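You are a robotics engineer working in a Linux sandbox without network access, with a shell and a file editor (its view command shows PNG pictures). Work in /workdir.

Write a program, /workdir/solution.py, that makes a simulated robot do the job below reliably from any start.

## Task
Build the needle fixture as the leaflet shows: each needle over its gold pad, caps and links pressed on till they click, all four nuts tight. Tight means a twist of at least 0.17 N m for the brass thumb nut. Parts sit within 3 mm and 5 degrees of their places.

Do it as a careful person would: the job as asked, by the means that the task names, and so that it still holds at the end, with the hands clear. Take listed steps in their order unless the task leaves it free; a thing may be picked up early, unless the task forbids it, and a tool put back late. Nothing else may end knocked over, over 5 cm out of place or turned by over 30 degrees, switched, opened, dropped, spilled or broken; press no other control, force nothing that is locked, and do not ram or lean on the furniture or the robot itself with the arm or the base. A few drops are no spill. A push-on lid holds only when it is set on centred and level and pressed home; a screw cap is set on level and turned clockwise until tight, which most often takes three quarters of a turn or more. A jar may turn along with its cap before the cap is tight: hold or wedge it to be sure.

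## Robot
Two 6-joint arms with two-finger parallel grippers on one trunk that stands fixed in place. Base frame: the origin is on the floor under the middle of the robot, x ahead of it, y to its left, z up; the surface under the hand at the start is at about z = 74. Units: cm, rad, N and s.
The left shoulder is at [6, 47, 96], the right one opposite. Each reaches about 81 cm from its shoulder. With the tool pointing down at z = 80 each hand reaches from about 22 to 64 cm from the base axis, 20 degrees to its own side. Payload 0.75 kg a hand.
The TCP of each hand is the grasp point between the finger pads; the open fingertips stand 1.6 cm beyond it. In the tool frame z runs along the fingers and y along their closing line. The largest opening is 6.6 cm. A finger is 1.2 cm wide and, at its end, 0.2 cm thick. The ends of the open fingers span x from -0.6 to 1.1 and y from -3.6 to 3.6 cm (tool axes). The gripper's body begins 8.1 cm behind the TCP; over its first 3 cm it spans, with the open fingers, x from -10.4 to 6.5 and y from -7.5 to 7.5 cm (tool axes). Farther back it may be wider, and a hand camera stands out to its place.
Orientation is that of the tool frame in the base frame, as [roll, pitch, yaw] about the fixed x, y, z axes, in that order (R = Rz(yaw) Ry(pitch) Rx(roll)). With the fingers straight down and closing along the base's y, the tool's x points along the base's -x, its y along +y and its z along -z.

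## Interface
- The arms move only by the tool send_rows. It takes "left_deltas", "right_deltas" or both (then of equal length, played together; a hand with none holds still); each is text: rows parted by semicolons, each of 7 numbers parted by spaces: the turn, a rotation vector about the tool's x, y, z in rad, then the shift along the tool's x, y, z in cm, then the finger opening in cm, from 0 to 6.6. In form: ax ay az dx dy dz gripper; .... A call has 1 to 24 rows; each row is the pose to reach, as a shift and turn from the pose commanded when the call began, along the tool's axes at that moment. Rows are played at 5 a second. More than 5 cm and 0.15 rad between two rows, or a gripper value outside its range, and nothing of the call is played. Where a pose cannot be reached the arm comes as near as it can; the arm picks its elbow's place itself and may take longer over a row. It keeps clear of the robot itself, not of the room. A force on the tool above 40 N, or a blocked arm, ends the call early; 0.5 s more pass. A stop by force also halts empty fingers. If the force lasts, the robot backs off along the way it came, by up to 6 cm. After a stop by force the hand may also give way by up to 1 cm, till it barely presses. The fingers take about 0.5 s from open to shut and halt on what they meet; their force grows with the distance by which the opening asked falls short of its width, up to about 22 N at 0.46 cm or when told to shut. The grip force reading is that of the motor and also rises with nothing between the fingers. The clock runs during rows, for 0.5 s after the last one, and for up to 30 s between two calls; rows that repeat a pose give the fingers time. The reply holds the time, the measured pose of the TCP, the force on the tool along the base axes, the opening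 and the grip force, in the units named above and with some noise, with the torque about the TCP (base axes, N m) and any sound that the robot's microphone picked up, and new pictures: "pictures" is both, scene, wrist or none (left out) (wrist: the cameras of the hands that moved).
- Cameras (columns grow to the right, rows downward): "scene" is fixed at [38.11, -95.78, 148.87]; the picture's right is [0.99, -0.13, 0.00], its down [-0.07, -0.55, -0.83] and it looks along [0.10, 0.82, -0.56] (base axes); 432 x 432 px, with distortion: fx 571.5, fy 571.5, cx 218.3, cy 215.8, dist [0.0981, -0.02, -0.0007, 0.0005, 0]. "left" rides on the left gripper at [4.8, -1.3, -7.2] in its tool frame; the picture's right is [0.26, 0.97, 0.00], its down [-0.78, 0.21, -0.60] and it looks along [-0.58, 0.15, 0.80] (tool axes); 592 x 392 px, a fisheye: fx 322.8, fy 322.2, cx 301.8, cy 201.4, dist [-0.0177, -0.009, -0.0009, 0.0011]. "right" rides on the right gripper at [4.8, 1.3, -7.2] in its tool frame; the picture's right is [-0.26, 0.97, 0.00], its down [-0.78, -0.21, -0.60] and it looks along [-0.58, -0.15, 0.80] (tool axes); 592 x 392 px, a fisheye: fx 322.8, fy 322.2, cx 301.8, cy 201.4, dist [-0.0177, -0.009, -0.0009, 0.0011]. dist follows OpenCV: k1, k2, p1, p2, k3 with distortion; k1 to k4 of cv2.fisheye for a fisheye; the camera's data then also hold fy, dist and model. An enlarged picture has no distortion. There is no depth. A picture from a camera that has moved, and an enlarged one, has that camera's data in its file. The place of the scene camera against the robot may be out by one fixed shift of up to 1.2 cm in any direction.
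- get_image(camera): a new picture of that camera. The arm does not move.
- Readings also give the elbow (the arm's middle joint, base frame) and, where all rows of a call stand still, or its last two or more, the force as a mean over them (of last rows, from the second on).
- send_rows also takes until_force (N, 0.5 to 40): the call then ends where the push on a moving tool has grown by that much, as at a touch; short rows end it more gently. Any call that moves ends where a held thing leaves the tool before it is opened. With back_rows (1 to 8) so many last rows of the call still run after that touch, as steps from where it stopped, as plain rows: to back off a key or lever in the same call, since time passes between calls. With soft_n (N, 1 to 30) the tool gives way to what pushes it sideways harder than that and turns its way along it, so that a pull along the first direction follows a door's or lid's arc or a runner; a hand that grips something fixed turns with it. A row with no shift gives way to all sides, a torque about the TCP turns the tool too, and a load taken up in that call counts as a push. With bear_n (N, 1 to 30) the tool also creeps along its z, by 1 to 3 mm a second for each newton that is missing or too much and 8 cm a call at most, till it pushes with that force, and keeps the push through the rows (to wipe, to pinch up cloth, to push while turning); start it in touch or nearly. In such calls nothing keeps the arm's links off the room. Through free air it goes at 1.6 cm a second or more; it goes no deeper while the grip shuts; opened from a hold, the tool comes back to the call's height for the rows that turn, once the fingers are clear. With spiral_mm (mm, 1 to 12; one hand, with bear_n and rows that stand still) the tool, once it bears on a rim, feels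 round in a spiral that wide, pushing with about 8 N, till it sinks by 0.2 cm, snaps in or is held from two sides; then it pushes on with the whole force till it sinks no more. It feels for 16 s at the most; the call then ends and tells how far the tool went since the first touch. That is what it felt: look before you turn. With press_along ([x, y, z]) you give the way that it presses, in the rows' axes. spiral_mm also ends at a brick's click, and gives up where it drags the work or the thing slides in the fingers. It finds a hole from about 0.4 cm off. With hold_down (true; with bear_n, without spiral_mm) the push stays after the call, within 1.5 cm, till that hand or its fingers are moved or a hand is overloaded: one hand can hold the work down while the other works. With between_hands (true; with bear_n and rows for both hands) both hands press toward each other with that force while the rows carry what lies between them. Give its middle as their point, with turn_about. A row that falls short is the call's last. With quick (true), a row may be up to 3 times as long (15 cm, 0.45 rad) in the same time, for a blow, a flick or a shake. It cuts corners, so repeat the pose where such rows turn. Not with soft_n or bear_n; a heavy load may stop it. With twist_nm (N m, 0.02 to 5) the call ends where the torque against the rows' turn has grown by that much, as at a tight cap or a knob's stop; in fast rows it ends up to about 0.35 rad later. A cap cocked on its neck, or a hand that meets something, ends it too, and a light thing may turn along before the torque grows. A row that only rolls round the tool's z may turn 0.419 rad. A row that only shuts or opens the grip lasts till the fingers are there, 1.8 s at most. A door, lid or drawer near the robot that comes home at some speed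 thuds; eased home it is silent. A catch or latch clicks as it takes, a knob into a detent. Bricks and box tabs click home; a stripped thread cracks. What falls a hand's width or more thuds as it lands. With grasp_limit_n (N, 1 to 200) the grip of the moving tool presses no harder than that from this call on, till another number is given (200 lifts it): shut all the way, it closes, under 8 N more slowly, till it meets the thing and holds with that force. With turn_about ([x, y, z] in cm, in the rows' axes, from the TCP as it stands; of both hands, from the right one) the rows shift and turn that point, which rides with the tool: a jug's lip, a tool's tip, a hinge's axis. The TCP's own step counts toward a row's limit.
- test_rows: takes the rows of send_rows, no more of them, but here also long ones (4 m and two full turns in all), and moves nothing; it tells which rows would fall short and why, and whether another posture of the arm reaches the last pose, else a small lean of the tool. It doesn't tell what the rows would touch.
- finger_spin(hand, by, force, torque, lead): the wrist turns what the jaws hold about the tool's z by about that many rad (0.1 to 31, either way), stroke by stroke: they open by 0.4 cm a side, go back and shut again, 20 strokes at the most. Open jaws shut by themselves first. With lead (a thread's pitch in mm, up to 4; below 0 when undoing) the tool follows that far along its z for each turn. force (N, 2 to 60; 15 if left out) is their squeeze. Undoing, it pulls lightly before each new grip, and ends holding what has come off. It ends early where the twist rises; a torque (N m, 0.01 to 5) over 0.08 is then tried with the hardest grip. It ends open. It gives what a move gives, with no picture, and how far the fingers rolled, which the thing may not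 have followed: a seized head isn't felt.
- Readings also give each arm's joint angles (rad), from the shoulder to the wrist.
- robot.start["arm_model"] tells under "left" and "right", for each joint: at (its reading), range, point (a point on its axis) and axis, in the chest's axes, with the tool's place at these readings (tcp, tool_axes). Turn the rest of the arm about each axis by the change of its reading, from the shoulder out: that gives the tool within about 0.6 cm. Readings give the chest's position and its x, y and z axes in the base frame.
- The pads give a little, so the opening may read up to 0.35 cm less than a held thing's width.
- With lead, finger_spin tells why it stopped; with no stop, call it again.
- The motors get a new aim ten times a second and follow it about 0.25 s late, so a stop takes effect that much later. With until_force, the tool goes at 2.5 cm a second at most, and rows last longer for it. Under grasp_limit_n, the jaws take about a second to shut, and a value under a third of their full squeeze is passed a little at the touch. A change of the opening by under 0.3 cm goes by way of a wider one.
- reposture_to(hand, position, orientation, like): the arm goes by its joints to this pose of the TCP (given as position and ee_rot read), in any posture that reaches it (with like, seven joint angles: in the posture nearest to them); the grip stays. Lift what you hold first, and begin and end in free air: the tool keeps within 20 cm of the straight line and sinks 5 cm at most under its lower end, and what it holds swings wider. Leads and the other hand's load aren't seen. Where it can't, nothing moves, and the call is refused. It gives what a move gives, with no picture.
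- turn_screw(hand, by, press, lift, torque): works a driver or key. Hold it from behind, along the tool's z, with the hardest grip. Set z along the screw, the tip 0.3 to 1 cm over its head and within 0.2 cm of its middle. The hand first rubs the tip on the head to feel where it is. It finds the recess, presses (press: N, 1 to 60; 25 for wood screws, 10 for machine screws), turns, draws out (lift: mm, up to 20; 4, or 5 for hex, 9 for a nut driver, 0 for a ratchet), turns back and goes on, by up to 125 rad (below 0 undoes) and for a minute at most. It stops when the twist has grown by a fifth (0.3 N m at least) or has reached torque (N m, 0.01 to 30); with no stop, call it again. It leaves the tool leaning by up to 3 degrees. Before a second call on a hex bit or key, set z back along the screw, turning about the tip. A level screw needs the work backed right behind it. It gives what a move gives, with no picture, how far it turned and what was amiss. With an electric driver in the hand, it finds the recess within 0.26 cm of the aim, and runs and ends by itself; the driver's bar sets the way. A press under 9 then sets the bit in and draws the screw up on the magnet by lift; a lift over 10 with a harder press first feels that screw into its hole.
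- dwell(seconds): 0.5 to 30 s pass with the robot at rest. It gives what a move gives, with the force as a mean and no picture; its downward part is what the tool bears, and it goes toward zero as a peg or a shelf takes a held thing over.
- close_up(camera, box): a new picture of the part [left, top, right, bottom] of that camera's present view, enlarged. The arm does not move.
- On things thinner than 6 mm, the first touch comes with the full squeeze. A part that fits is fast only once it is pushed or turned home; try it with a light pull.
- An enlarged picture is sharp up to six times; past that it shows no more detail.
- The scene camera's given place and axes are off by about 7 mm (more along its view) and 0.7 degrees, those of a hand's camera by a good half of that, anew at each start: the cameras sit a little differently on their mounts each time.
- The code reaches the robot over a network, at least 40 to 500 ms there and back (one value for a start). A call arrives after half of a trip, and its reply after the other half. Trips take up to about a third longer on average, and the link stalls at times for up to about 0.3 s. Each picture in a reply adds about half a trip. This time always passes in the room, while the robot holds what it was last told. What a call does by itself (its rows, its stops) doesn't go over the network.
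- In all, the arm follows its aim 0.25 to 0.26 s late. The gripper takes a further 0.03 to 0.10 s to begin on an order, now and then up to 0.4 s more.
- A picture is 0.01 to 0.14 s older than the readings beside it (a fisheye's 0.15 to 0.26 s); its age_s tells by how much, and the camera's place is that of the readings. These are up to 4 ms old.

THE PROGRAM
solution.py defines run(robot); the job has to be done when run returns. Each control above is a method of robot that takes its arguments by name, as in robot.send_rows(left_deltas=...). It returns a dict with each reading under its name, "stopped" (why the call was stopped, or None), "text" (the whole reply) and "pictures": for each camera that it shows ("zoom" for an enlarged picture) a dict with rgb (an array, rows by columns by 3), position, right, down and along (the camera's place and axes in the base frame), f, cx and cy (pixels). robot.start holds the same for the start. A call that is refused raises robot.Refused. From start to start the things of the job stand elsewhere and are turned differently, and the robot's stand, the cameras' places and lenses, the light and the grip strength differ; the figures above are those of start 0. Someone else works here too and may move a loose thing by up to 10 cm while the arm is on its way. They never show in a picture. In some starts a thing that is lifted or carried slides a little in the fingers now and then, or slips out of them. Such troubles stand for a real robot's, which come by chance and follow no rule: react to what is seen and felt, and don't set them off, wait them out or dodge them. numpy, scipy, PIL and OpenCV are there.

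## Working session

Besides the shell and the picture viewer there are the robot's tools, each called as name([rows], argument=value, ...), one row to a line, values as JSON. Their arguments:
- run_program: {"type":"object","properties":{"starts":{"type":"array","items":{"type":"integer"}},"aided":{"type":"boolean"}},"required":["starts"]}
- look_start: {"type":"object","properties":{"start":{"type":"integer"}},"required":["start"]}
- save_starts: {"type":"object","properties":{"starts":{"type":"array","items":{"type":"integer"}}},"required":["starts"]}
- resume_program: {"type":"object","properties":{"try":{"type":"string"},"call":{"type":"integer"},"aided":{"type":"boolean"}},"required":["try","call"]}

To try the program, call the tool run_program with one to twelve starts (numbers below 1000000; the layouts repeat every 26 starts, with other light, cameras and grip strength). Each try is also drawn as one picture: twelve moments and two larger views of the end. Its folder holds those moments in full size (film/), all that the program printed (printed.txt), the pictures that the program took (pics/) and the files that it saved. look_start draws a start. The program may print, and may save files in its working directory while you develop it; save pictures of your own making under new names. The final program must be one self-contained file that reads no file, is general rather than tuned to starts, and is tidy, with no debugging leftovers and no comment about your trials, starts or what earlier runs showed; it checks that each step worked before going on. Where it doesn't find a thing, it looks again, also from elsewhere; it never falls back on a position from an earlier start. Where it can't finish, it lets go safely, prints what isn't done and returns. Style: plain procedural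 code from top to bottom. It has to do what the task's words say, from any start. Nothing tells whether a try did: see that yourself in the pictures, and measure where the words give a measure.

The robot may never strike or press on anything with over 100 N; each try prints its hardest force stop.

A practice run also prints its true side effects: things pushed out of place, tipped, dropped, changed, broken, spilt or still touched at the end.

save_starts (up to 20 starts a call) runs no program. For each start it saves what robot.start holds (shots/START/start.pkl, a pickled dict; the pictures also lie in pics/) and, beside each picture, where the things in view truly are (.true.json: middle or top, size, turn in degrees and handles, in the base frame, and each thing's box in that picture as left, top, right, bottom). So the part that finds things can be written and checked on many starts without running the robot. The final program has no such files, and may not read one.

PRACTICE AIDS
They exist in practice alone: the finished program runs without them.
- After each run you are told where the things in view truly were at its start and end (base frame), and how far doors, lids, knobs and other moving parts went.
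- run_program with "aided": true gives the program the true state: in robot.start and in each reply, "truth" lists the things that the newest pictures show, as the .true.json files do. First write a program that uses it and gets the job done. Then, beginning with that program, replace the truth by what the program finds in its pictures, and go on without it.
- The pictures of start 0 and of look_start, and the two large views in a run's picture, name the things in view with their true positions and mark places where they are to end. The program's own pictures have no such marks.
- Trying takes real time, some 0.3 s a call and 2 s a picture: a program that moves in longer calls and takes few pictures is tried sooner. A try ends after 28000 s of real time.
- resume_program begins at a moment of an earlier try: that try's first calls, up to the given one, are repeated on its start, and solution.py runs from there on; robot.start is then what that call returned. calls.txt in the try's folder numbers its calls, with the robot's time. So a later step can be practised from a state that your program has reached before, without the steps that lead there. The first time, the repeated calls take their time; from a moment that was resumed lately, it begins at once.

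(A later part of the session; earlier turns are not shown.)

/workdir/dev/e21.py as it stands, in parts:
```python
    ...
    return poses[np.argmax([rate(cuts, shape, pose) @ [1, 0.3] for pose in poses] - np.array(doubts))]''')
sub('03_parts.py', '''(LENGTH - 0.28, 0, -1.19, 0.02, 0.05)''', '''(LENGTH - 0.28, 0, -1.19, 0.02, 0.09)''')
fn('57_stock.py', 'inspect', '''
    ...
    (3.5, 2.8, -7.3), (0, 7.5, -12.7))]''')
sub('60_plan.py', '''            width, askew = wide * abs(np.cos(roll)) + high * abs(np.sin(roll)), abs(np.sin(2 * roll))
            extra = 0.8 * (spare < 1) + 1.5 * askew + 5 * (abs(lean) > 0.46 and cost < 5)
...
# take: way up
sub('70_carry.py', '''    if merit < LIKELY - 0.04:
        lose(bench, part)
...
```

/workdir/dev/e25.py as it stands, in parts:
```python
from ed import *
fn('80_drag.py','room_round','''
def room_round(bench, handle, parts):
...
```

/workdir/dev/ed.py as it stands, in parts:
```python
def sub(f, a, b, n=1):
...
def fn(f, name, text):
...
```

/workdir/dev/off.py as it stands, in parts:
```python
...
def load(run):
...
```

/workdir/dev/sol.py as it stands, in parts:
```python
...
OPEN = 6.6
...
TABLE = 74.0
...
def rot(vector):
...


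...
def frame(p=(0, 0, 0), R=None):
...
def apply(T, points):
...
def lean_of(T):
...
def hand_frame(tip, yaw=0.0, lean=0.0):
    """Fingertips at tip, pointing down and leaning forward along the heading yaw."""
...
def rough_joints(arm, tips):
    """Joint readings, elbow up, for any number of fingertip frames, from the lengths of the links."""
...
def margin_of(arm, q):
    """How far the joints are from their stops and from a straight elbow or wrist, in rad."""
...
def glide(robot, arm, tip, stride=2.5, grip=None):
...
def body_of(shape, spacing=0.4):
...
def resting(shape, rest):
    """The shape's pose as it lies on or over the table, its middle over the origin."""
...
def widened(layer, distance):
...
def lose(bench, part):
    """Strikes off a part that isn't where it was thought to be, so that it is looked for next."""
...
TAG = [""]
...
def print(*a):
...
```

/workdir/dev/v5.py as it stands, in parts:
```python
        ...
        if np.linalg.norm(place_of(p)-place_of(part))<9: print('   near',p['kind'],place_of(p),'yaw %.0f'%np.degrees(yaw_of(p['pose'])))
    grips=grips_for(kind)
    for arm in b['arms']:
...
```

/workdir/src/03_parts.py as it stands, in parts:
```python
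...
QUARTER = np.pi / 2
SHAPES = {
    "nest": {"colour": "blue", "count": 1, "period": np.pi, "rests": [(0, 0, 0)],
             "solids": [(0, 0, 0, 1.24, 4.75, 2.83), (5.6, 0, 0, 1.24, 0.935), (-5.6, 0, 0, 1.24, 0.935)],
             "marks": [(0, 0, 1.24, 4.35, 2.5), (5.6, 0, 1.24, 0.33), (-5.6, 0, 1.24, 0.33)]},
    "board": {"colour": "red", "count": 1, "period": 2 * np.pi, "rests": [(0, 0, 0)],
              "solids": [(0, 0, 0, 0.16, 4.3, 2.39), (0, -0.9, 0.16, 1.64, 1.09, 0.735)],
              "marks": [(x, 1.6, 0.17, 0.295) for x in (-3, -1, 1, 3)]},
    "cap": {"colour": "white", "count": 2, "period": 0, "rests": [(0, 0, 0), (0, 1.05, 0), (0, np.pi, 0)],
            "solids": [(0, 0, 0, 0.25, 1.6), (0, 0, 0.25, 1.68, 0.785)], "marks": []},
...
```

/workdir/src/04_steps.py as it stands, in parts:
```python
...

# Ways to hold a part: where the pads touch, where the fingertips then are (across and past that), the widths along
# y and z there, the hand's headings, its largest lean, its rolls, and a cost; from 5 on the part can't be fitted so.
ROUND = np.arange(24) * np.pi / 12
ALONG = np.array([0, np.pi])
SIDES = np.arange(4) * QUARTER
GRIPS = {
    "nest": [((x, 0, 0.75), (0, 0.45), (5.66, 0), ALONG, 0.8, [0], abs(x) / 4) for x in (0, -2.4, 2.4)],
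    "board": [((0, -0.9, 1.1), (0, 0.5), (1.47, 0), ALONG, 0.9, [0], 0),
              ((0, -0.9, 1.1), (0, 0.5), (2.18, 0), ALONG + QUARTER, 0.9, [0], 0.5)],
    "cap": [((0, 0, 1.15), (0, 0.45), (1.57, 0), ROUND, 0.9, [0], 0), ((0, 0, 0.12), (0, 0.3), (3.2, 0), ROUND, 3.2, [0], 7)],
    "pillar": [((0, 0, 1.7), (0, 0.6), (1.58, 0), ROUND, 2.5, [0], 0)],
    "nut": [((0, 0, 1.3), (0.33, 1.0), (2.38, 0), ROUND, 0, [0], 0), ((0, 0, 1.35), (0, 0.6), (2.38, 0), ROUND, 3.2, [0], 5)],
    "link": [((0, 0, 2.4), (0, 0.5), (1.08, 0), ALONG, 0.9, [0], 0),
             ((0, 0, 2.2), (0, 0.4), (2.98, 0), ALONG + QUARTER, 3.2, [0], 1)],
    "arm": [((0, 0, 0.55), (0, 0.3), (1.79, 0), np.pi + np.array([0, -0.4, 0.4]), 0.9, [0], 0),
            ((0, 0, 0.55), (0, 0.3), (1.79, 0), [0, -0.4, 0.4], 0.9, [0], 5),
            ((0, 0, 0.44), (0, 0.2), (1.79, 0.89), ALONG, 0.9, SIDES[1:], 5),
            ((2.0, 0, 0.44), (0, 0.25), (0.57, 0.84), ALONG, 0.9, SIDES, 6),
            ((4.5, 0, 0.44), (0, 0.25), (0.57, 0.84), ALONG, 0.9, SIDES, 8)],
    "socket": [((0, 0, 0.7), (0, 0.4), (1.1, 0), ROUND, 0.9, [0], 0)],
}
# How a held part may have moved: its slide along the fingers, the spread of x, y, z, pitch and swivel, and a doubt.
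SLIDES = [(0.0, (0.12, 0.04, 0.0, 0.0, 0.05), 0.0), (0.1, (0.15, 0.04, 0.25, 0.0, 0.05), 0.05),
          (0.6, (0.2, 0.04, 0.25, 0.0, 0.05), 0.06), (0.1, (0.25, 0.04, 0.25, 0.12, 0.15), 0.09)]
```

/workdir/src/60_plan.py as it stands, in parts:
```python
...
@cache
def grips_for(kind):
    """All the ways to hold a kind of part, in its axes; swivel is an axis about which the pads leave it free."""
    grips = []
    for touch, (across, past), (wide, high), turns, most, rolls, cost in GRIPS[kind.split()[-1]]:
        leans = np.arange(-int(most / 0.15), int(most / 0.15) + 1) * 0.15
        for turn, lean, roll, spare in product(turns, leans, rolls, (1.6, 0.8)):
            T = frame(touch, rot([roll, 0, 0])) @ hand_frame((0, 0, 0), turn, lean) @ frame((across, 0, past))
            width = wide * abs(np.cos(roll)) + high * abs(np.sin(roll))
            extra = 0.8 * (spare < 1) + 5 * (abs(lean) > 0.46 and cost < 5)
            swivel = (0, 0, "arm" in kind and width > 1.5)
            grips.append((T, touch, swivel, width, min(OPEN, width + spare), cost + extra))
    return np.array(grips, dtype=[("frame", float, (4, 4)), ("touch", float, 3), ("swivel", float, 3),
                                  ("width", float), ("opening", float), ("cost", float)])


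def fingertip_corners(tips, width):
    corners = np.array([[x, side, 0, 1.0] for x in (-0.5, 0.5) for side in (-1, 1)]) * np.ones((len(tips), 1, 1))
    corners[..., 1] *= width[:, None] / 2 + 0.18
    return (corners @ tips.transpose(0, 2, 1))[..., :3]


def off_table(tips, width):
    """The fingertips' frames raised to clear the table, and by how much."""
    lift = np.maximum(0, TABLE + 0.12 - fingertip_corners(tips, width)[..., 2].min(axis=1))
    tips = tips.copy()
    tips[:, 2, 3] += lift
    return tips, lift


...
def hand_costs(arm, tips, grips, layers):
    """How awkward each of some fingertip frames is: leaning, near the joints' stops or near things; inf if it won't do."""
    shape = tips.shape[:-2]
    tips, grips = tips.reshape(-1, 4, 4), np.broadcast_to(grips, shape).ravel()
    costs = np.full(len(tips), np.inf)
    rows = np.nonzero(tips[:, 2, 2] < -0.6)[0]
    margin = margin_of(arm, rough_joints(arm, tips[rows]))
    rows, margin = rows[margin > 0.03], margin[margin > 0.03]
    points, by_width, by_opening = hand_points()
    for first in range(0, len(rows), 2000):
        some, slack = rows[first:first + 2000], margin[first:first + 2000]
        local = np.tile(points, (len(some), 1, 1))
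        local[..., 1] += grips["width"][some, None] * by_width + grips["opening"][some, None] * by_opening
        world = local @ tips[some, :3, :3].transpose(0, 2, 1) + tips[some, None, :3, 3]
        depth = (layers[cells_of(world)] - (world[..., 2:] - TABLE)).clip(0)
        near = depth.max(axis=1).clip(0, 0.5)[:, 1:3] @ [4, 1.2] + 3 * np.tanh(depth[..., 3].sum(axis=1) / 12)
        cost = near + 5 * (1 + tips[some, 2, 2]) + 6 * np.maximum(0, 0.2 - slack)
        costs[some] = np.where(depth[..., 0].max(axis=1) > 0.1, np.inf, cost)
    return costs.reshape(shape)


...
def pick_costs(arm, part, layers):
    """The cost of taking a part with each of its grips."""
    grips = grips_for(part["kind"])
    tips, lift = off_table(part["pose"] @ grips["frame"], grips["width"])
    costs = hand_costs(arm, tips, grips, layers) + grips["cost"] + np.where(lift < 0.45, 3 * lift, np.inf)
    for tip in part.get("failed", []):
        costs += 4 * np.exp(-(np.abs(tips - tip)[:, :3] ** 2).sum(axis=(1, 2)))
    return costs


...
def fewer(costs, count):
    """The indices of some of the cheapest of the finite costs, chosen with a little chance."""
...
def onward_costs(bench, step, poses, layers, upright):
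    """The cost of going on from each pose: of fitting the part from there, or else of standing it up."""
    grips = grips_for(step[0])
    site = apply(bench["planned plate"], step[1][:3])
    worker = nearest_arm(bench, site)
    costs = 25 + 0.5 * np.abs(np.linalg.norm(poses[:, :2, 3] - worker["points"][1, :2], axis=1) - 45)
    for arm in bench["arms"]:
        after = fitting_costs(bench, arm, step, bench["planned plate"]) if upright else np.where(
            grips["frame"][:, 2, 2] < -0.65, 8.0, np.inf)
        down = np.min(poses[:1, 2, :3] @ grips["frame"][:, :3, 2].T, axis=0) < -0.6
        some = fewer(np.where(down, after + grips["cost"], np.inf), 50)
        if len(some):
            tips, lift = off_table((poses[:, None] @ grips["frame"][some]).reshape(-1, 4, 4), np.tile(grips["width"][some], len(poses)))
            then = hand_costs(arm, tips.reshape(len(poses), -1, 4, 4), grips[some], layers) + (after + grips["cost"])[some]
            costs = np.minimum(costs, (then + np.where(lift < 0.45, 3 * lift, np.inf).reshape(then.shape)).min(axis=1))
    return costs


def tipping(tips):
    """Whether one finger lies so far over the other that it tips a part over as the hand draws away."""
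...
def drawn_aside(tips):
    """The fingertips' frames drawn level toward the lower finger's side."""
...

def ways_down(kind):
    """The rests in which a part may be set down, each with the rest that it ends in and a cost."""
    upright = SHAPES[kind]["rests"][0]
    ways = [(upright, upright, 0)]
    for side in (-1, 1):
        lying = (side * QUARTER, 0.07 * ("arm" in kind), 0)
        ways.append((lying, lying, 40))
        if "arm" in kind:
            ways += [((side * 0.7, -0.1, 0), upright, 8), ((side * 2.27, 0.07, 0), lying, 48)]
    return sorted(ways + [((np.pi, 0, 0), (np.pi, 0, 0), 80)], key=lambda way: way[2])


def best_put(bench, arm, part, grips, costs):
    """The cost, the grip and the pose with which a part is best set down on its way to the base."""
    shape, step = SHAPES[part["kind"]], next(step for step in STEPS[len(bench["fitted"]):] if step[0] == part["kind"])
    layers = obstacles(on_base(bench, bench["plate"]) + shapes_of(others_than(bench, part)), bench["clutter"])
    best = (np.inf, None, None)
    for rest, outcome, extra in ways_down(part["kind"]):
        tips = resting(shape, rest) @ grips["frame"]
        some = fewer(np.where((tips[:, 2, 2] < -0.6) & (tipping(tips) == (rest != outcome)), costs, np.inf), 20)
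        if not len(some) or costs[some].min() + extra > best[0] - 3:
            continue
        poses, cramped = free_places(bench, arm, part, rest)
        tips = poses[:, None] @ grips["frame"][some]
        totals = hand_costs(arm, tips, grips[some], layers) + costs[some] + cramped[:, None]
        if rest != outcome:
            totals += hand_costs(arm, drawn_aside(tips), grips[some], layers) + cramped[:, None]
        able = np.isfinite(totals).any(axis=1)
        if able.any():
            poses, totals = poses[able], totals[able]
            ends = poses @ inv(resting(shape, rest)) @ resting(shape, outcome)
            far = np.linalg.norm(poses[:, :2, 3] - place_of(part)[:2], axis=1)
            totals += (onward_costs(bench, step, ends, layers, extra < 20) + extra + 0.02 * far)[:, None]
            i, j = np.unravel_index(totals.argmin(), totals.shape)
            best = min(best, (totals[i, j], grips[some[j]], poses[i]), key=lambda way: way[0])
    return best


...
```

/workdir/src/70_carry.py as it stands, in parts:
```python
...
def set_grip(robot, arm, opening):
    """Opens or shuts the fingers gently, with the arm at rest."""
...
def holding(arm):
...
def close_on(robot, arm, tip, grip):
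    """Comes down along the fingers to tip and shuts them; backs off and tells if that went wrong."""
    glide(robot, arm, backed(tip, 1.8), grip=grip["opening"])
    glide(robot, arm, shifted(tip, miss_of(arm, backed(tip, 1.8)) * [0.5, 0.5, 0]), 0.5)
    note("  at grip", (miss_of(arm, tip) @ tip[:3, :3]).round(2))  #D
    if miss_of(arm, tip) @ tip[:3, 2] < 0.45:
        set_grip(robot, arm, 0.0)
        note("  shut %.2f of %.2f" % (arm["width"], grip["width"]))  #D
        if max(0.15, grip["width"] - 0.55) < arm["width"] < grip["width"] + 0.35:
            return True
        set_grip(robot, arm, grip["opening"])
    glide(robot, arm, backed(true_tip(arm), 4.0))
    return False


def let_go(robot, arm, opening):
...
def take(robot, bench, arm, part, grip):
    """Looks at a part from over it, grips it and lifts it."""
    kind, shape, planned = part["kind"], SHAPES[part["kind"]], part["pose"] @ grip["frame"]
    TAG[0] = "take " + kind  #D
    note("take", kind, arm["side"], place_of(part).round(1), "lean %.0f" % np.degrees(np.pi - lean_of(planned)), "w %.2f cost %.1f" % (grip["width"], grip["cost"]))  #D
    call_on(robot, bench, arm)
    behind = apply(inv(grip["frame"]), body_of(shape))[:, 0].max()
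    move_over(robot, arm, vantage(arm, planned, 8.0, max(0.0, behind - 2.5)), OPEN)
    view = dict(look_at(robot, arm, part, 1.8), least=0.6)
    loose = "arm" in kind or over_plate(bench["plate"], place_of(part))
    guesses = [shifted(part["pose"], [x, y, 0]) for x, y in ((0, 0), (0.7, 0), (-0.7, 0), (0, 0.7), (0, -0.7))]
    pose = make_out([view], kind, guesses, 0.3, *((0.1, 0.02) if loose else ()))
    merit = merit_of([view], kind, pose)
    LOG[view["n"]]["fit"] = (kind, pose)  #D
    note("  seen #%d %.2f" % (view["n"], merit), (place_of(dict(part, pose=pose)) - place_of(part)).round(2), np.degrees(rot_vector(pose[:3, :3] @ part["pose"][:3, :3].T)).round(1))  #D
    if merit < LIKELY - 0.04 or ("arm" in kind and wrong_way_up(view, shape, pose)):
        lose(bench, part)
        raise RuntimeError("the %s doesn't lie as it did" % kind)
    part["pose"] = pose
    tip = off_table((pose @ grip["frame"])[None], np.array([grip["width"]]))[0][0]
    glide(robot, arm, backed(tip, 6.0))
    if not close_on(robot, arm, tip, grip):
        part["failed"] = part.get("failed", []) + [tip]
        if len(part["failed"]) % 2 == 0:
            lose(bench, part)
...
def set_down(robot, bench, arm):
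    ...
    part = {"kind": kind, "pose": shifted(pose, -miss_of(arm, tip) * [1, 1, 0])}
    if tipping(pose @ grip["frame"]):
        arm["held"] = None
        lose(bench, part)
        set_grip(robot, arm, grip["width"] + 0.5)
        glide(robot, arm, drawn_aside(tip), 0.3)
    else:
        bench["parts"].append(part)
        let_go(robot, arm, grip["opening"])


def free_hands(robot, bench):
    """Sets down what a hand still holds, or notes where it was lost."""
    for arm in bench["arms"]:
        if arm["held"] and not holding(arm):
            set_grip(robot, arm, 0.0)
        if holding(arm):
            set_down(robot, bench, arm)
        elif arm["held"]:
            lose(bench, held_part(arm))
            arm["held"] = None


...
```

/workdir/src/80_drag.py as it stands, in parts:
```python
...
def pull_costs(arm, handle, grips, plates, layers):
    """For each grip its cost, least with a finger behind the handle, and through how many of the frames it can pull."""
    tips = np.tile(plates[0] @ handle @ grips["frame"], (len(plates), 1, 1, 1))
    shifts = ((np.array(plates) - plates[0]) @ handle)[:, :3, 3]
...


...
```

```bash
cd /workdir/dev; cat > v6.py <<'EOF'
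from off import *
d=pickle.load(open('/workdir/runs/021_start14/log.pkl','rb')); b=d['snap']['ready']; del d
arm=b['arms'][1]; print(arm['range'].T, np.linalg.norm(np.diff(np.r_[arm['points'][[1,2,4]],[arm['tool'][:3,3]]],axis=0),axis=1))
for z in (74.4,75.7):
  print('z',z,'rows: total lean; cols: direction of lean from radial 0,20,45,70,90')
  for lean in (0,0.15,0.3,0.45,0.6,0.75,0.9):
    out=[]
    for dirn in np.radians([0,20,45,70,90]):
        radii=np.arange(50,82,0.1); h=-0.35
        tips=np.tile(hand_frame((0,0,z),h+dirn,lean),(len(radii),1,1)); tips[:,:2,3]=arm['points'][1,:2]+radii[:,None]*[np.cos(h),np.sin(h)]
        q=rough_joints(arm,tips); m=margin_of(arm,q); ok=m>0.03
        i=np.nonzero(ok)[0].max() if ok.any() else 0
        out.append('%.1f (q1 %.2f q2 %.2f)'%(radii[i],q[i,1],q[i,2]))
    print('  %.2f'%lean,*out)
EOF
python3 v6.py; cd ..; python3 - <<'EOF'
import glob,json,numpy as np,re
far={}
for f in glob.glob('shots/*/pics/*scene*.true.json')+glob.glob('shots/*/*scene*.true.json'):
    s=f.split('/')[1]; t=json.load(open(f)); t=t if isinstance(t,list) else t.get('things',t)
    for x in t:
        c=x.get('centre') or x.get('middle')
        r=min(np.hypot(c[0]-6,c[1]-47),np.hypot(c[0]-6,c[1]+47))
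        if r>60 and 'base' not in x['name']: far.setdefault(x['name'],[]).append((round(float(r),1),int(s)))
for k,v in far.items(): print(k,sorted(v)[::-1][:12])
EOF
```

```text
[[-3.054 -1.815  0.035 -3.054 -1.833 -3.054]
 [ 3.054  1.222  3.107  3.054  2.199  3.054]] [30.585 29.998 19.972]
z 74.4 rows: total lean; cols: direction of lean from radial 0,20,45,70,90
  0.00 57.9 (q1 1.18 q2 0.59) 57.9 (q1 1.18 q2 0.60) 58.1 (q1 1.18 q2 0.59) 58.3 (q1 1.18 q2 0.59) 58.4 (q1 1.17 q2 0.60)
  0.15 61.1 (q1 1.18 q2 0.60) 60.9 (q1 1.17 q2 0.61) 60.3 (q1 1.18 q2 0.61) 59.3 (q1 1.18 q2 0.61) 58.4 (q1 1.18 q2 0.60)
  0.30 64.1 (q1 1.18 q2 0.63) 63.8 (q1 1.18 q2 0.62) 62.3 (q1 1.17 q2 0.63) 60.1 (q1 1.18 q2 0.62) 58.0 (q1 1.18 q2 0.63)
  0.45 66.9 (q1 1.18 q2 0.66) 66.3 (q1 1.18 q2 0.67) 64.1 (q1 1.18 q2 0.66) 60.5 (q1 1.17 q2 0.67) 57.4 (q1 1.18 q2 0.66)
  0.60 69.3 (q1 1.18 q2 0.71) 68.5 (q1 1.18 q2 0.72) 65.4 (q1 1.18 q2 0.71) 60.6 (q1 1.18 q2 0.72) 56.4 (q1 1.18 q2 0.72)
  0.75 71.1 (q1 1.18 q2 0.79) 70.2 (q1 1.18 q2 0.78) 66.2 (q1 1.18 q2 0.79) 60.3 (q1 1.18 q2 0.78) 55.2 (q1 1.18 q2 0.78)
  0.90 50.0 (q1 0.66 q2 2.11) 71.2 (q1 1.18 q2 0.87) 66.4 (q1 1.18 q2 0.87) 59.4 (q1 1.18 q2 0.87) 53.5 (q1 1.18 q2 0.86)
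z 75.7 rows: total lean; cols: direction of lean from radial 0,20,45,70,90
  0.00 57.9 (q1 1.16 q2 0.59) 58.0 (q1 1.16 q2 0.58) 58.1 (q1 1.16 q2 0.59) 58.3 (q1 1.16 q2 0.59) 58.5 (q1 1.16 q2 0.58)
  0.15 61.1 (q1 1.16 q2 0.59) 61.0 (q1 1.16 q2 0.59) 60.4 (q1 1.16 q2 0.59) 59.4 (q1 1.16 q2 0.59) 58.4 (q1 1.16 q2 0.60)
  0.30 64.3 (q1 1.17 q2 0.59) 64.0 (q1 1.17 q2 0.59) 62.6 (q1 1.18 q2 0.58) 60.3 (q1 1.17 q2 0.59) 58.2 (q1 1.17 q2 0.60)
  0.45 67.2 (q1 1.18 q2 0.62) 66.6 (q1 1.17 q2 0.63) 64.4 (q1 1.18 q2 0.61) 60.9 (q1 1.18 q2 0.61) 57.7 (q1 1.18 q2 0.62)
  0.60 69.7 (q1 1.18 q2 0.67) 68.9 (q1 1.18 q2 0.67) 65.8 (q1 1.18 q2 0.67) 61.0 (q1 1.18 q2 0.68) 56.8 (q1 1.18 q2 0.68)
  0.75 71.6 (q1 1.18 q2 0.74) 70.6 (q1 1.18 q2 0.75) 66.7 (q1 1.18 q2 0.74) 60.8 (q1 1.18 q2 0.74) 55.7 (q1 1.18 q2 0.73)
  0.90 50.0 (q1 0.61 q2 2.12) 71.8 (q1 1.18 q2 0.82) 67.1 (q1 1.18 q2 0.82) 60.1 (q1 1.18 q2 0.82) 54.1 (q1 1.18 q2 0.82)
red needle arm [(68.9, 12), (65.8, 8), (64.0, 3), (62.8, 17), (62.1, 19), (62.1, 7), (60.7, 2), (60.3, 0)]
steel pillar [(72.8, 9), (70.1, 11), (69.8, 2), (69.8, 2), (69.3, 14), (68.5, 1), (65.8, 17), (65.6, 8), (64.7, 9), (64.7, 1), (64.3, 19), (63.9, 13)]
green needle arm [(70.9, 19), (68.1, 17), (65.5, 12), (64.3, 0), (63.7, 8), (63.2, 11), (63.1, 16), (62.7, 14), (62.7, 5), (61.1, 10)]
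brass thumb nut [(69.0, 5), (68.8, 7), (67.7, 16), (67.2, 1), (66.7, 7), (65.8, 16), (65.7, 15), (65.5, 11), (64.6, 18), (64.5, 2), (64.3, 5), (63.9, 1)]
black needle arm [(66.8, 13), (65.5, 2), (64.0, 4), (63.1, 17), (61.6, 12)]
yellow needle arm [(65.7, 18), (60.2, 9)]
red test board [(63.5, 6)]
```

```bash
cd /workdir/dev; cat > e26.py <<'EOF'
from ed import *
import re
p='/workdir/src/04_steps.py'; s=open(p).read()
a=s.index('# Ways to hold a part'); b=s.index('# How a held part may have moved')
s=s[:a]+'''# Ways to hold a part: where the pads touch, where the fingertips then are (across and past that), the widths along
# y and z there, the hand's headings, its largest lean, its rolls, and a cost; from 5 on the part can't be fitted so.
# For reach, the hand may come at some with a skew (a roll and a turn); the part squares up as the fingers shut.
ROUND = np.arange(24) * np.pi / 12
ALONG = np.array([0, np.pi])
SIDES = np.arange(4) * QUARTER
SQUARE = [(0, 0)]
TURNED = SQUARE + [(0, way * turn) for way in (-1, 1) for turn in (0.25, 0.5, 0.75)]
SKEWED = TURNED + [(turn, 0) for _, turn in TURNED[1:]]
GRIPS = {
    "nest": [((x, 0, 0.75), (0, 0.45), (5.66, 0), ALONG, 0.8, [0], SQUARE, abs(x) / 4) for x in (0, -2.4, 2.4)],
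    "board": [((0, -0.9, 1.1), (0, 0.5), (1.47, 0), ALONG, 0.9, [0], TURNED, 0),
              ((0, -0.9, 1.1), (0, 0.5), (2.18, 0), ALONG + QUARTER, 0.9, [0], SQUARE, 0.5)],
    "cap": [((0, 0, 1.15), (0, 0.45), (1.57, 0), ROUND, 0.9, [0], SQUARE, 0),
            ((0, 0, 0.12), (0, 0.3), (3.2, 0), ROUND, 3.2, [0], SQUARE, 7)],
    "pillar": [((0, 0, 1.7), (0, 0.6), (1.58, 0), ROUND, 2.5, [0], SQUARE, 0),
               ((0, 0, 1.8), (0, 0.2), (1.58, 0), ROUND, 0.9, [0], SQUARE, 14)],
    "nut": [((0, 0, 1.3), (0.33, 1.0), (2.38, 0), ROUND, 0, [0], SQUARE, 0),
            ((0, 0, 1.35), (0, 0.6), (2.38, 0), ROUND, 3.2, [0], SQUARE, 5),
            ((0, 0, 1.35), (0, 0.25), (2.38, 0), ROUND, 0.9, [0], SQUARE, 14)],
    "link": [((0, 0, 2.4), (0, 0.5), (1.08, 0), ALONG, 0.9, [0], TURNED, 0),
             ((0, 0, 2.2), (0, 0.4), (2.98, 0), ALONG + QUARTER, 3.2, [0], SQUARE, 1)],
    "arm": [((0, 0, 0.55), (0, 0.3), (1.79, 0), np.pi + np.array([0, -0.4, 0.4]), 0.9, [0], SQUARE, 0),
            ((0, 0, 0.55), (0, 0.3), (1.79, 0), [0, -0.4, 0.4], 0.9, [0], SQUARE, 5),
            ((0, 0, 0.44), (0, 0.2), (1.79, 0.89), ALONG, 0.9, SIDES[1:], SQUARE, 5),
            ((2.0, 0, 0.44), (0, 0.25), (0.57, 0.84), ALONG, 0.9, SIDES, SKEWED, 7),
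            ((4.5, 0, 0.44), (0, 0.25), (0.57, 0.84), ALONG, 0.9, SIDES, SKEWED, 7)],
    "socket": [((0, 0, 0.7), (0, 0.4), (1.1, 0), ROUND, 0.9, [0], SQUARE, 0)],
}
'''+s[b:]
open(p,'w').write(s)
sub('03_parts.py','(0, 1.05, 0), (0, np.pi, 0)]','(0, 2.04, 0), (0, np.pi, 0)]')
fn('60_plan.py','grips_for','''
@cache
def grips_for(kind):
    """All the ways to hold a kind of part, in its axes; swivel is an axis about which the pads leave it free."""
    grips = []
    for touch, (across, past), (wide, high), turns, most, rolls, skews, cost in GRIPS[kind.split()[-1]]:
        leans = np.arange(-int(most / 0.15), int(most / 0.15) + 1) * 0.15
        for turn, lean, roll, (tilt, twist), spare in product(turns, leans, rolls, skews, (1.6, 0.8)):
            side, hand = frame(touch, rot([roll, 0, 0])), hand_frame((0, 0, 0), turn, lean) @ frame((across, 0, past))
            width = wide * abs(np.cos(roll)) + high * abs(np.sin(roll))
            span = width + 0.6 * abs(tilt) + 2.0 * abs(twist)
            extra = 0.8 * (spare < 1) + 5 * (abs(lean) > 0.46 and cost < 5) + 20 * abs(tilt) + 26 * abs(twist)
            grips.append((side @ hand, side @ frame(R=rot([tilt, 0, twist])) @ hand, touch, (0, 0, "arm" in kind and width > 1.5),
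                          width, span, min(OPEN, span + spare), 0.45 - 0.5 * abs(tilt), cost + extra))
    return np.array(grips, dtype=[("frame", float, (4, 4)), ("approach", float, (4, 4)), ("touch", float, 3), ("swivel", float, 3)]
                    + [(name, float) for name in ("width", "span", "opening", "give", "cost")])
''')
sub('60_plan.py','''    rows, margin = rows[margin > 0.03], margin[margin > 0.03]
''','''    rows, margin = rows[margin > 0], margin[margin > 0]
''')
sub('60_plan.py','''6 * np.maximum(0, 0.2 - slack)
''','''6 * np.maximum(0, 0.2 - slack) + 500 * np.maximum(0, 0.03 - slack)
''')
fn('60_plan.py','fingertip_corners','')
fn('60_plan.py','off_table','''
def off_table(tips, grips):
    """The fingertips' frames raised so that the open fingers clear the table, and the cost of so shallow a grip."""
    drop = 0.5 * np.abs(tips[..., 2, 0]) + (grips["opening"] / 2 + 0.18) * np.abs(tips[..., 2, 1])
    lift = np.maximum(0, TABLE + 0.12 + drop - tips[..., 2, 3])
    tips = tips.copy()
    tips[..., 2, 3] += lift
    return tips, np.where(lift < grips["give"], 3 * lift, np.inf)
''')
sub('60_plan.py','''    tips, lift = off_table(part["pose"] @ grips["frame"], grips["width"])
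    costs = hand_costs(arm, tips, grips, layers) + grips["cost"] + np.where(lift < 0.45, 3 * lift, np.inf)
''','''    tips, shallow = off_table(part["pose"] @ grips["approach"], grips)
    costs = hand_costs(arm, tips, grips, layers) + grips["cost"] + shallow
''')
sub('60_plan.py','''            tips, lift = off_table((poses[:, None] @ grips["frame"][some]).reshape(-1, 4, 4), np.tile(grips["width"][some], len(poses)))
            then = hand_costs(arm, tips.reshape(len(poses), -1, 4, 4), grips[some], layers) + (after + grips["cost"])[some]
            costs = np.minimum(costs, (then + np.where(lift < 0.45, 3 * lift, np.inf).reshape(then.shape)).min(axis=1))
''','''            tips, shallow = off_table(poses[:, None] @ grips["approach"][some], grips[some])
            then = hand_costs(arm, tips, grips[some], layers) + shallow + (after + grips["cost"])[some]
            costs = np.minimum(costs, then.min(axis=1))
''')
fn('60_plan.py','ways_down','''
def ways_down(kind):
    """The rests in which a part may be let go, each with the rest that it is then tipped into and a cost."""
    upright = SHAPES[kind]["rests"][0]
    ways = [(upright, upright, 0), ((np.pi, 0, 0), (np.pi, 0, 0), 80)]
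    for side in (-1, 1):
        lying, aslant = (side * QUARTER, 0.07 * ("arm" in kind), 0), (side * 0.35, 0, 0)
        ways.append((lying, lying, 40))
        if "arm" in kind:
            ways += [((side * 0.7, -0.1, 0), upright, 8), ((side * 2.27, 0.07, 0), lying, 48)]
        if kind == "cap":
            ways.append((aslant, aslant, 8))
    return sorted(ways, key=lambda way: way[2])
''')
sub('60_plan.py','''    best = (np.inf, None, None)
    for rest, outcome, extra in ways_down(part["kind"]):
        tips = resting(shape, rest) @ grips["frame"]
        some = fewer(np.where((tips[:, 2, 2] < -0.6) & (tipping(tips) == (rest != outcome)), costs, np.inf), 20)
''','''    strict = layers.copy()
    strict[..., 0] = np.maximum(layers[..., 2], widened((bench["clutter"] + 1.5) * ~bench["free"], 1.2) - 0.4)
    best = (np.inf, None, None)
    for rest, outcome, extra in ways_down(part["kind"]):
        tips = resting(shape, rest) @ grips["frame"]
        suited = tipping(tips) & (grips["touch"][:, 0] < 3) if rest != outcome else ~tipping(tips)
        some = fewer(np.where((tips[:, 2, 2] < -0.6) & suited, costs, np.inf), 20)
''')
sub('60_plan.py','''        totals = hand_costs(arm, tips, grips[some], layers) + costs[some] + cramped[:, None]
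        if rest != outcome:
            totals += hand_costs(arm, drawn_aside(tips), grips[some], layers) + cramped[:, None]
''','''        totals = hand_costs(arm, tips, grips[some], layers if rest == outcome else strict) + costs[some] + cramped[:, None]
        if rest != outcome:
            totals += hand_costs(arm, drawn_aside(tips), grips[some], strict) + cramped[:, None]
''')
sub('70_carry.py','''part["pose"] @ grip["frame"]
    TAG''','''part["pose"] @ grip["approach"]
    TAG''')
sub('70_carry.py','''"w %.2f cost %.1f" % (grip["width"], grip["cost"]))''','''"x %.1f w %.2f span %.2f cost %.1f" % (grip["touch"][0], grip["width"], grip["span"], grip["cost"]))''')
sub('70_carry.py','''    behind = apply(inv(grip["frame"]), body_of(shape))''','''    behind = apply(inv(grip["approach"]), body_of(shape))''')
sub('70_carry.py','''    tip = off_table((pose @ grip["frame"])[None], np.array([grip["width"]]))[0][0]
''','''    tip = off_table(pose @ grip["approach"], grip)[0]
''')
sub('70_carry.py','''arm["width"] < grip["width"] + 0.35:''','''arm["width"] < grip["span"] + 0.35:''')
sub('70_carry.py','''    if tipping(pose @ grip["frame"]):
        arm["held"] = None
        lose(bench, part)
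        set_grip(robot, arm, grip["width"] + 0.5)
        glide(robot, arm, drawn_aside(tip), 0.3)
    else:
        bench["parts"].append(part)
        let_go(robot, arm, grip["opening"])
''','''    bench["parts"].append(part)
    if lean_of(pose) > 0.2:
        lose(bench, part)
    if tipping(pose @ grip["frame"]):
        arm["held"] = None
        set_grip(robot, arm, grip["width"] + 0.5)
        glide(robot, arm, drawn_aside(tip), 0.3)
    else:
        let_go(robot, arm, min(grip["opening"], arm["width"] + 1.6))
''')
sub('70_carry.py','''        if arm["held"] and not holding(arm):
            set_grip''','''        if arm["held"]:
            set_grip''')
sub('80_drag.py','''    tips = np.tile(plates[0] @ handle @ grips["frame"]''','''    tips = np.tile(plates[0] @ handle @ grips["frame"]''')
EOF
python3 e26.py; ./build.sh; python3 v5.py; python3 v4.py
```

```text
2451 solution.py
11 [62.227 19.473 75.952] lean 1 yaw -118
   near green arm [62.227 19.473 75.952] yaw -118
   right reach 87.1 finite 0 min inf down 1508 best margin -0.34
   left reach 62.6 finite 302 min 11.8 down 1508 best margin 0.03
       [0.   0.   0.55] 11.8 tilt 35
       [0.   0.   0.55] 11.9 tilt 43
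       [0.   0.   0.55] 12.7 tilt 35
[np.float64(40.9), np.float64(41.3), np.float64(41.5)]
14 [71.927 24.033 75.505] lean 0 yaw 117
   near red link [71.927 24.033 75.505] yaw 117
   near green arm [63.96  26.066 74.485] yaw 78
   right reach 96.9 finite 0 min inf down 416 best margin -0.36
   left reach 69.8 finite 20 min 16.7 down 416 best margin -0.18
       [0.  0.  2.4] 16.7 tilt 52
       [0.  0.  2.4] 16.9 tilt 52
       [0.  0.  2.4] 17.5 tilt 52
[np.float64(19.9), np.float64(20.1), np.float64(19.7)]
13 573 [51.967 -3.977 74.557] lean 89
   None cost 31.3 t 2.4 right touch [2.   0.   0.44] w 0.84 pick tilt 5 -> put [52.583 -4.115 74.58 ] lean 40 hand tilt 52 True 14.1 aside ok 0.16
   (1.5707963267948966, 0.07, 0) cost 29.1 t 1.5 right touch [2.   0.   0.44] w 0.8400000000000001 pick tilt 5 -> put [ 60.253 -12.567  74.58 ] lean 40 hand tilt 52 True 17.8 aside ok 0.09
   (-1.5707963267948966, 0.07, 0) cost 28.0 t 1.6 right touch [2.   0.   0.44] w 0.84 pick tilt 5 -> put [48.728  1.476 74.58 ] lean 40 hand tilt 52 True 17.6 aside ok 0.06
   (3.141592653589793, 0, 0) cost 90.5 t 2.4 right touch [0.   0.   0.44] w 1.79 pick tilt 9 -> put [51.568 -3.213 75.261] lean 130 hand tilt 50 True 86.0 aside ok 0.25
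3 726 [40.905  2.845 74.639] lean 89
   None cost 17.8 t 3.0 left touch [0.   0.   0.44] w 0.8900000000000003 pick tilt 4 -> put [41.598  1.296 74.58 ] lean 40 hand tilt 50 True 12.4 aside ok 0.19
   (1.5707963267948966, 0.07, 0) cost 17.7 t 2.0 left touch [0.   0.   0.44] w 0.8900000000000003 pick tilt 4 -> put [43.158  0.869 74.58 ] lean 40 hand tilt 50 True 12.6 aside ok 0.36
   (-1.5707963267948966, 0.07, 0) cost 22.0 t 2.1 left touch [0.   0.   0.44] w 0.8900000000000001 pick tilt 4 -> put [41.994  5.089 74.58 ] lean 40 hand tilt 50 True 17.1 aside ok 0.28
   (3.141592653589793, 0, 0) cost 89.0 t 3.6 left touch [0.   0.   0.44] w 1.79 pick tilt 17 -> put [31.473 -4.967 75.336] lean 130 hand tilt 51 True 82.8 aside ok 0.12
```

```bash
cd /workdir; ls; ls src dev; wc -l src/*; ls runs | tail -30
```

```text
__pycache__
dev
pics
runs
shots
solution.py
src
start0
dev:
a1.py
a10.py
a11.py
a12.py
a13.py
a14.py
a2.py
a3.py
a4.py
a5.py
a6.py
a7.py
a8.py
a9.py
ba1.pkl
ba2.pkl
build.sh
c1.py
common.py
dims.py
dry.py
dry2.py
e1.py
e10.py
e11.py
e12.py
e13.py
e14.py
e2.py
e21.py
e22.py
e23.py
e24.py
e25.py
e26.py
e3.py
e4.py
e5.py
e6.py
e7.py
e8.py
e9.py
ed.py
g1.py
g2.py
h1.py
h2.py
h3.py
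hook.py
kin.pkl
lay.py
lib0.py
m1.py
mock.py
n.sh
off.py
p1.py
p2.py
p3.py
s1.py
s2.py
s3.py
s4.py
sol.py
t1.py
t2.py
t3.py
t4.py
t5.py
t6.py
t7.py
t8.py
t9.py
u1.py
u2.py
u3.py
v1.py
v2.py
v3.py
v4.py
v5.py
v6.py
vis.py
x1.py
x2.py
x_drop.py

src:
00_head.py
03_parts.py
04_steps.py
05_dots.py
10_geom.py
20_arm.py
30_camera.py
40_calibrate.py
45_start.py
50_shapes.py
55_map.py
57_stock.py
60_plan.py
70_carry.py
75_fit.py
80_drag.py
90_run.py
    59 src/00_head.py
    39 src/03_parts.py
    52 src/04_steps.py
    19 src/05_dots.py
    86 src/10_geom.py
   191 src/20_arm.py
   138 src/30_camera.py
   165 src/40_calibrate.py
   145 src/45_start.py
   340 src/50_shapes.py
    89 src/55_map.py
   160 src/57_stock.py
   219 src/60_plan.py
   185 src/70_carry.py
   247 src/75_fit.py
   142 src/80_drag.py
    94 src/90_run.py
  2370 total
014_start7
014_start8
015_start17
016_start17
017_start17
017_start43
018_start0
018_start13
018_start17
018_start3
018_start5
018_start7
019_start0
020_start0
020_start1
020_start12
020_start13
020_start3
020_start4
020_start5
020_start9
021_start10
021_start11
021_start14
021_start15
021_start17
021_start2
021_start6
021_start7
021_start8
```

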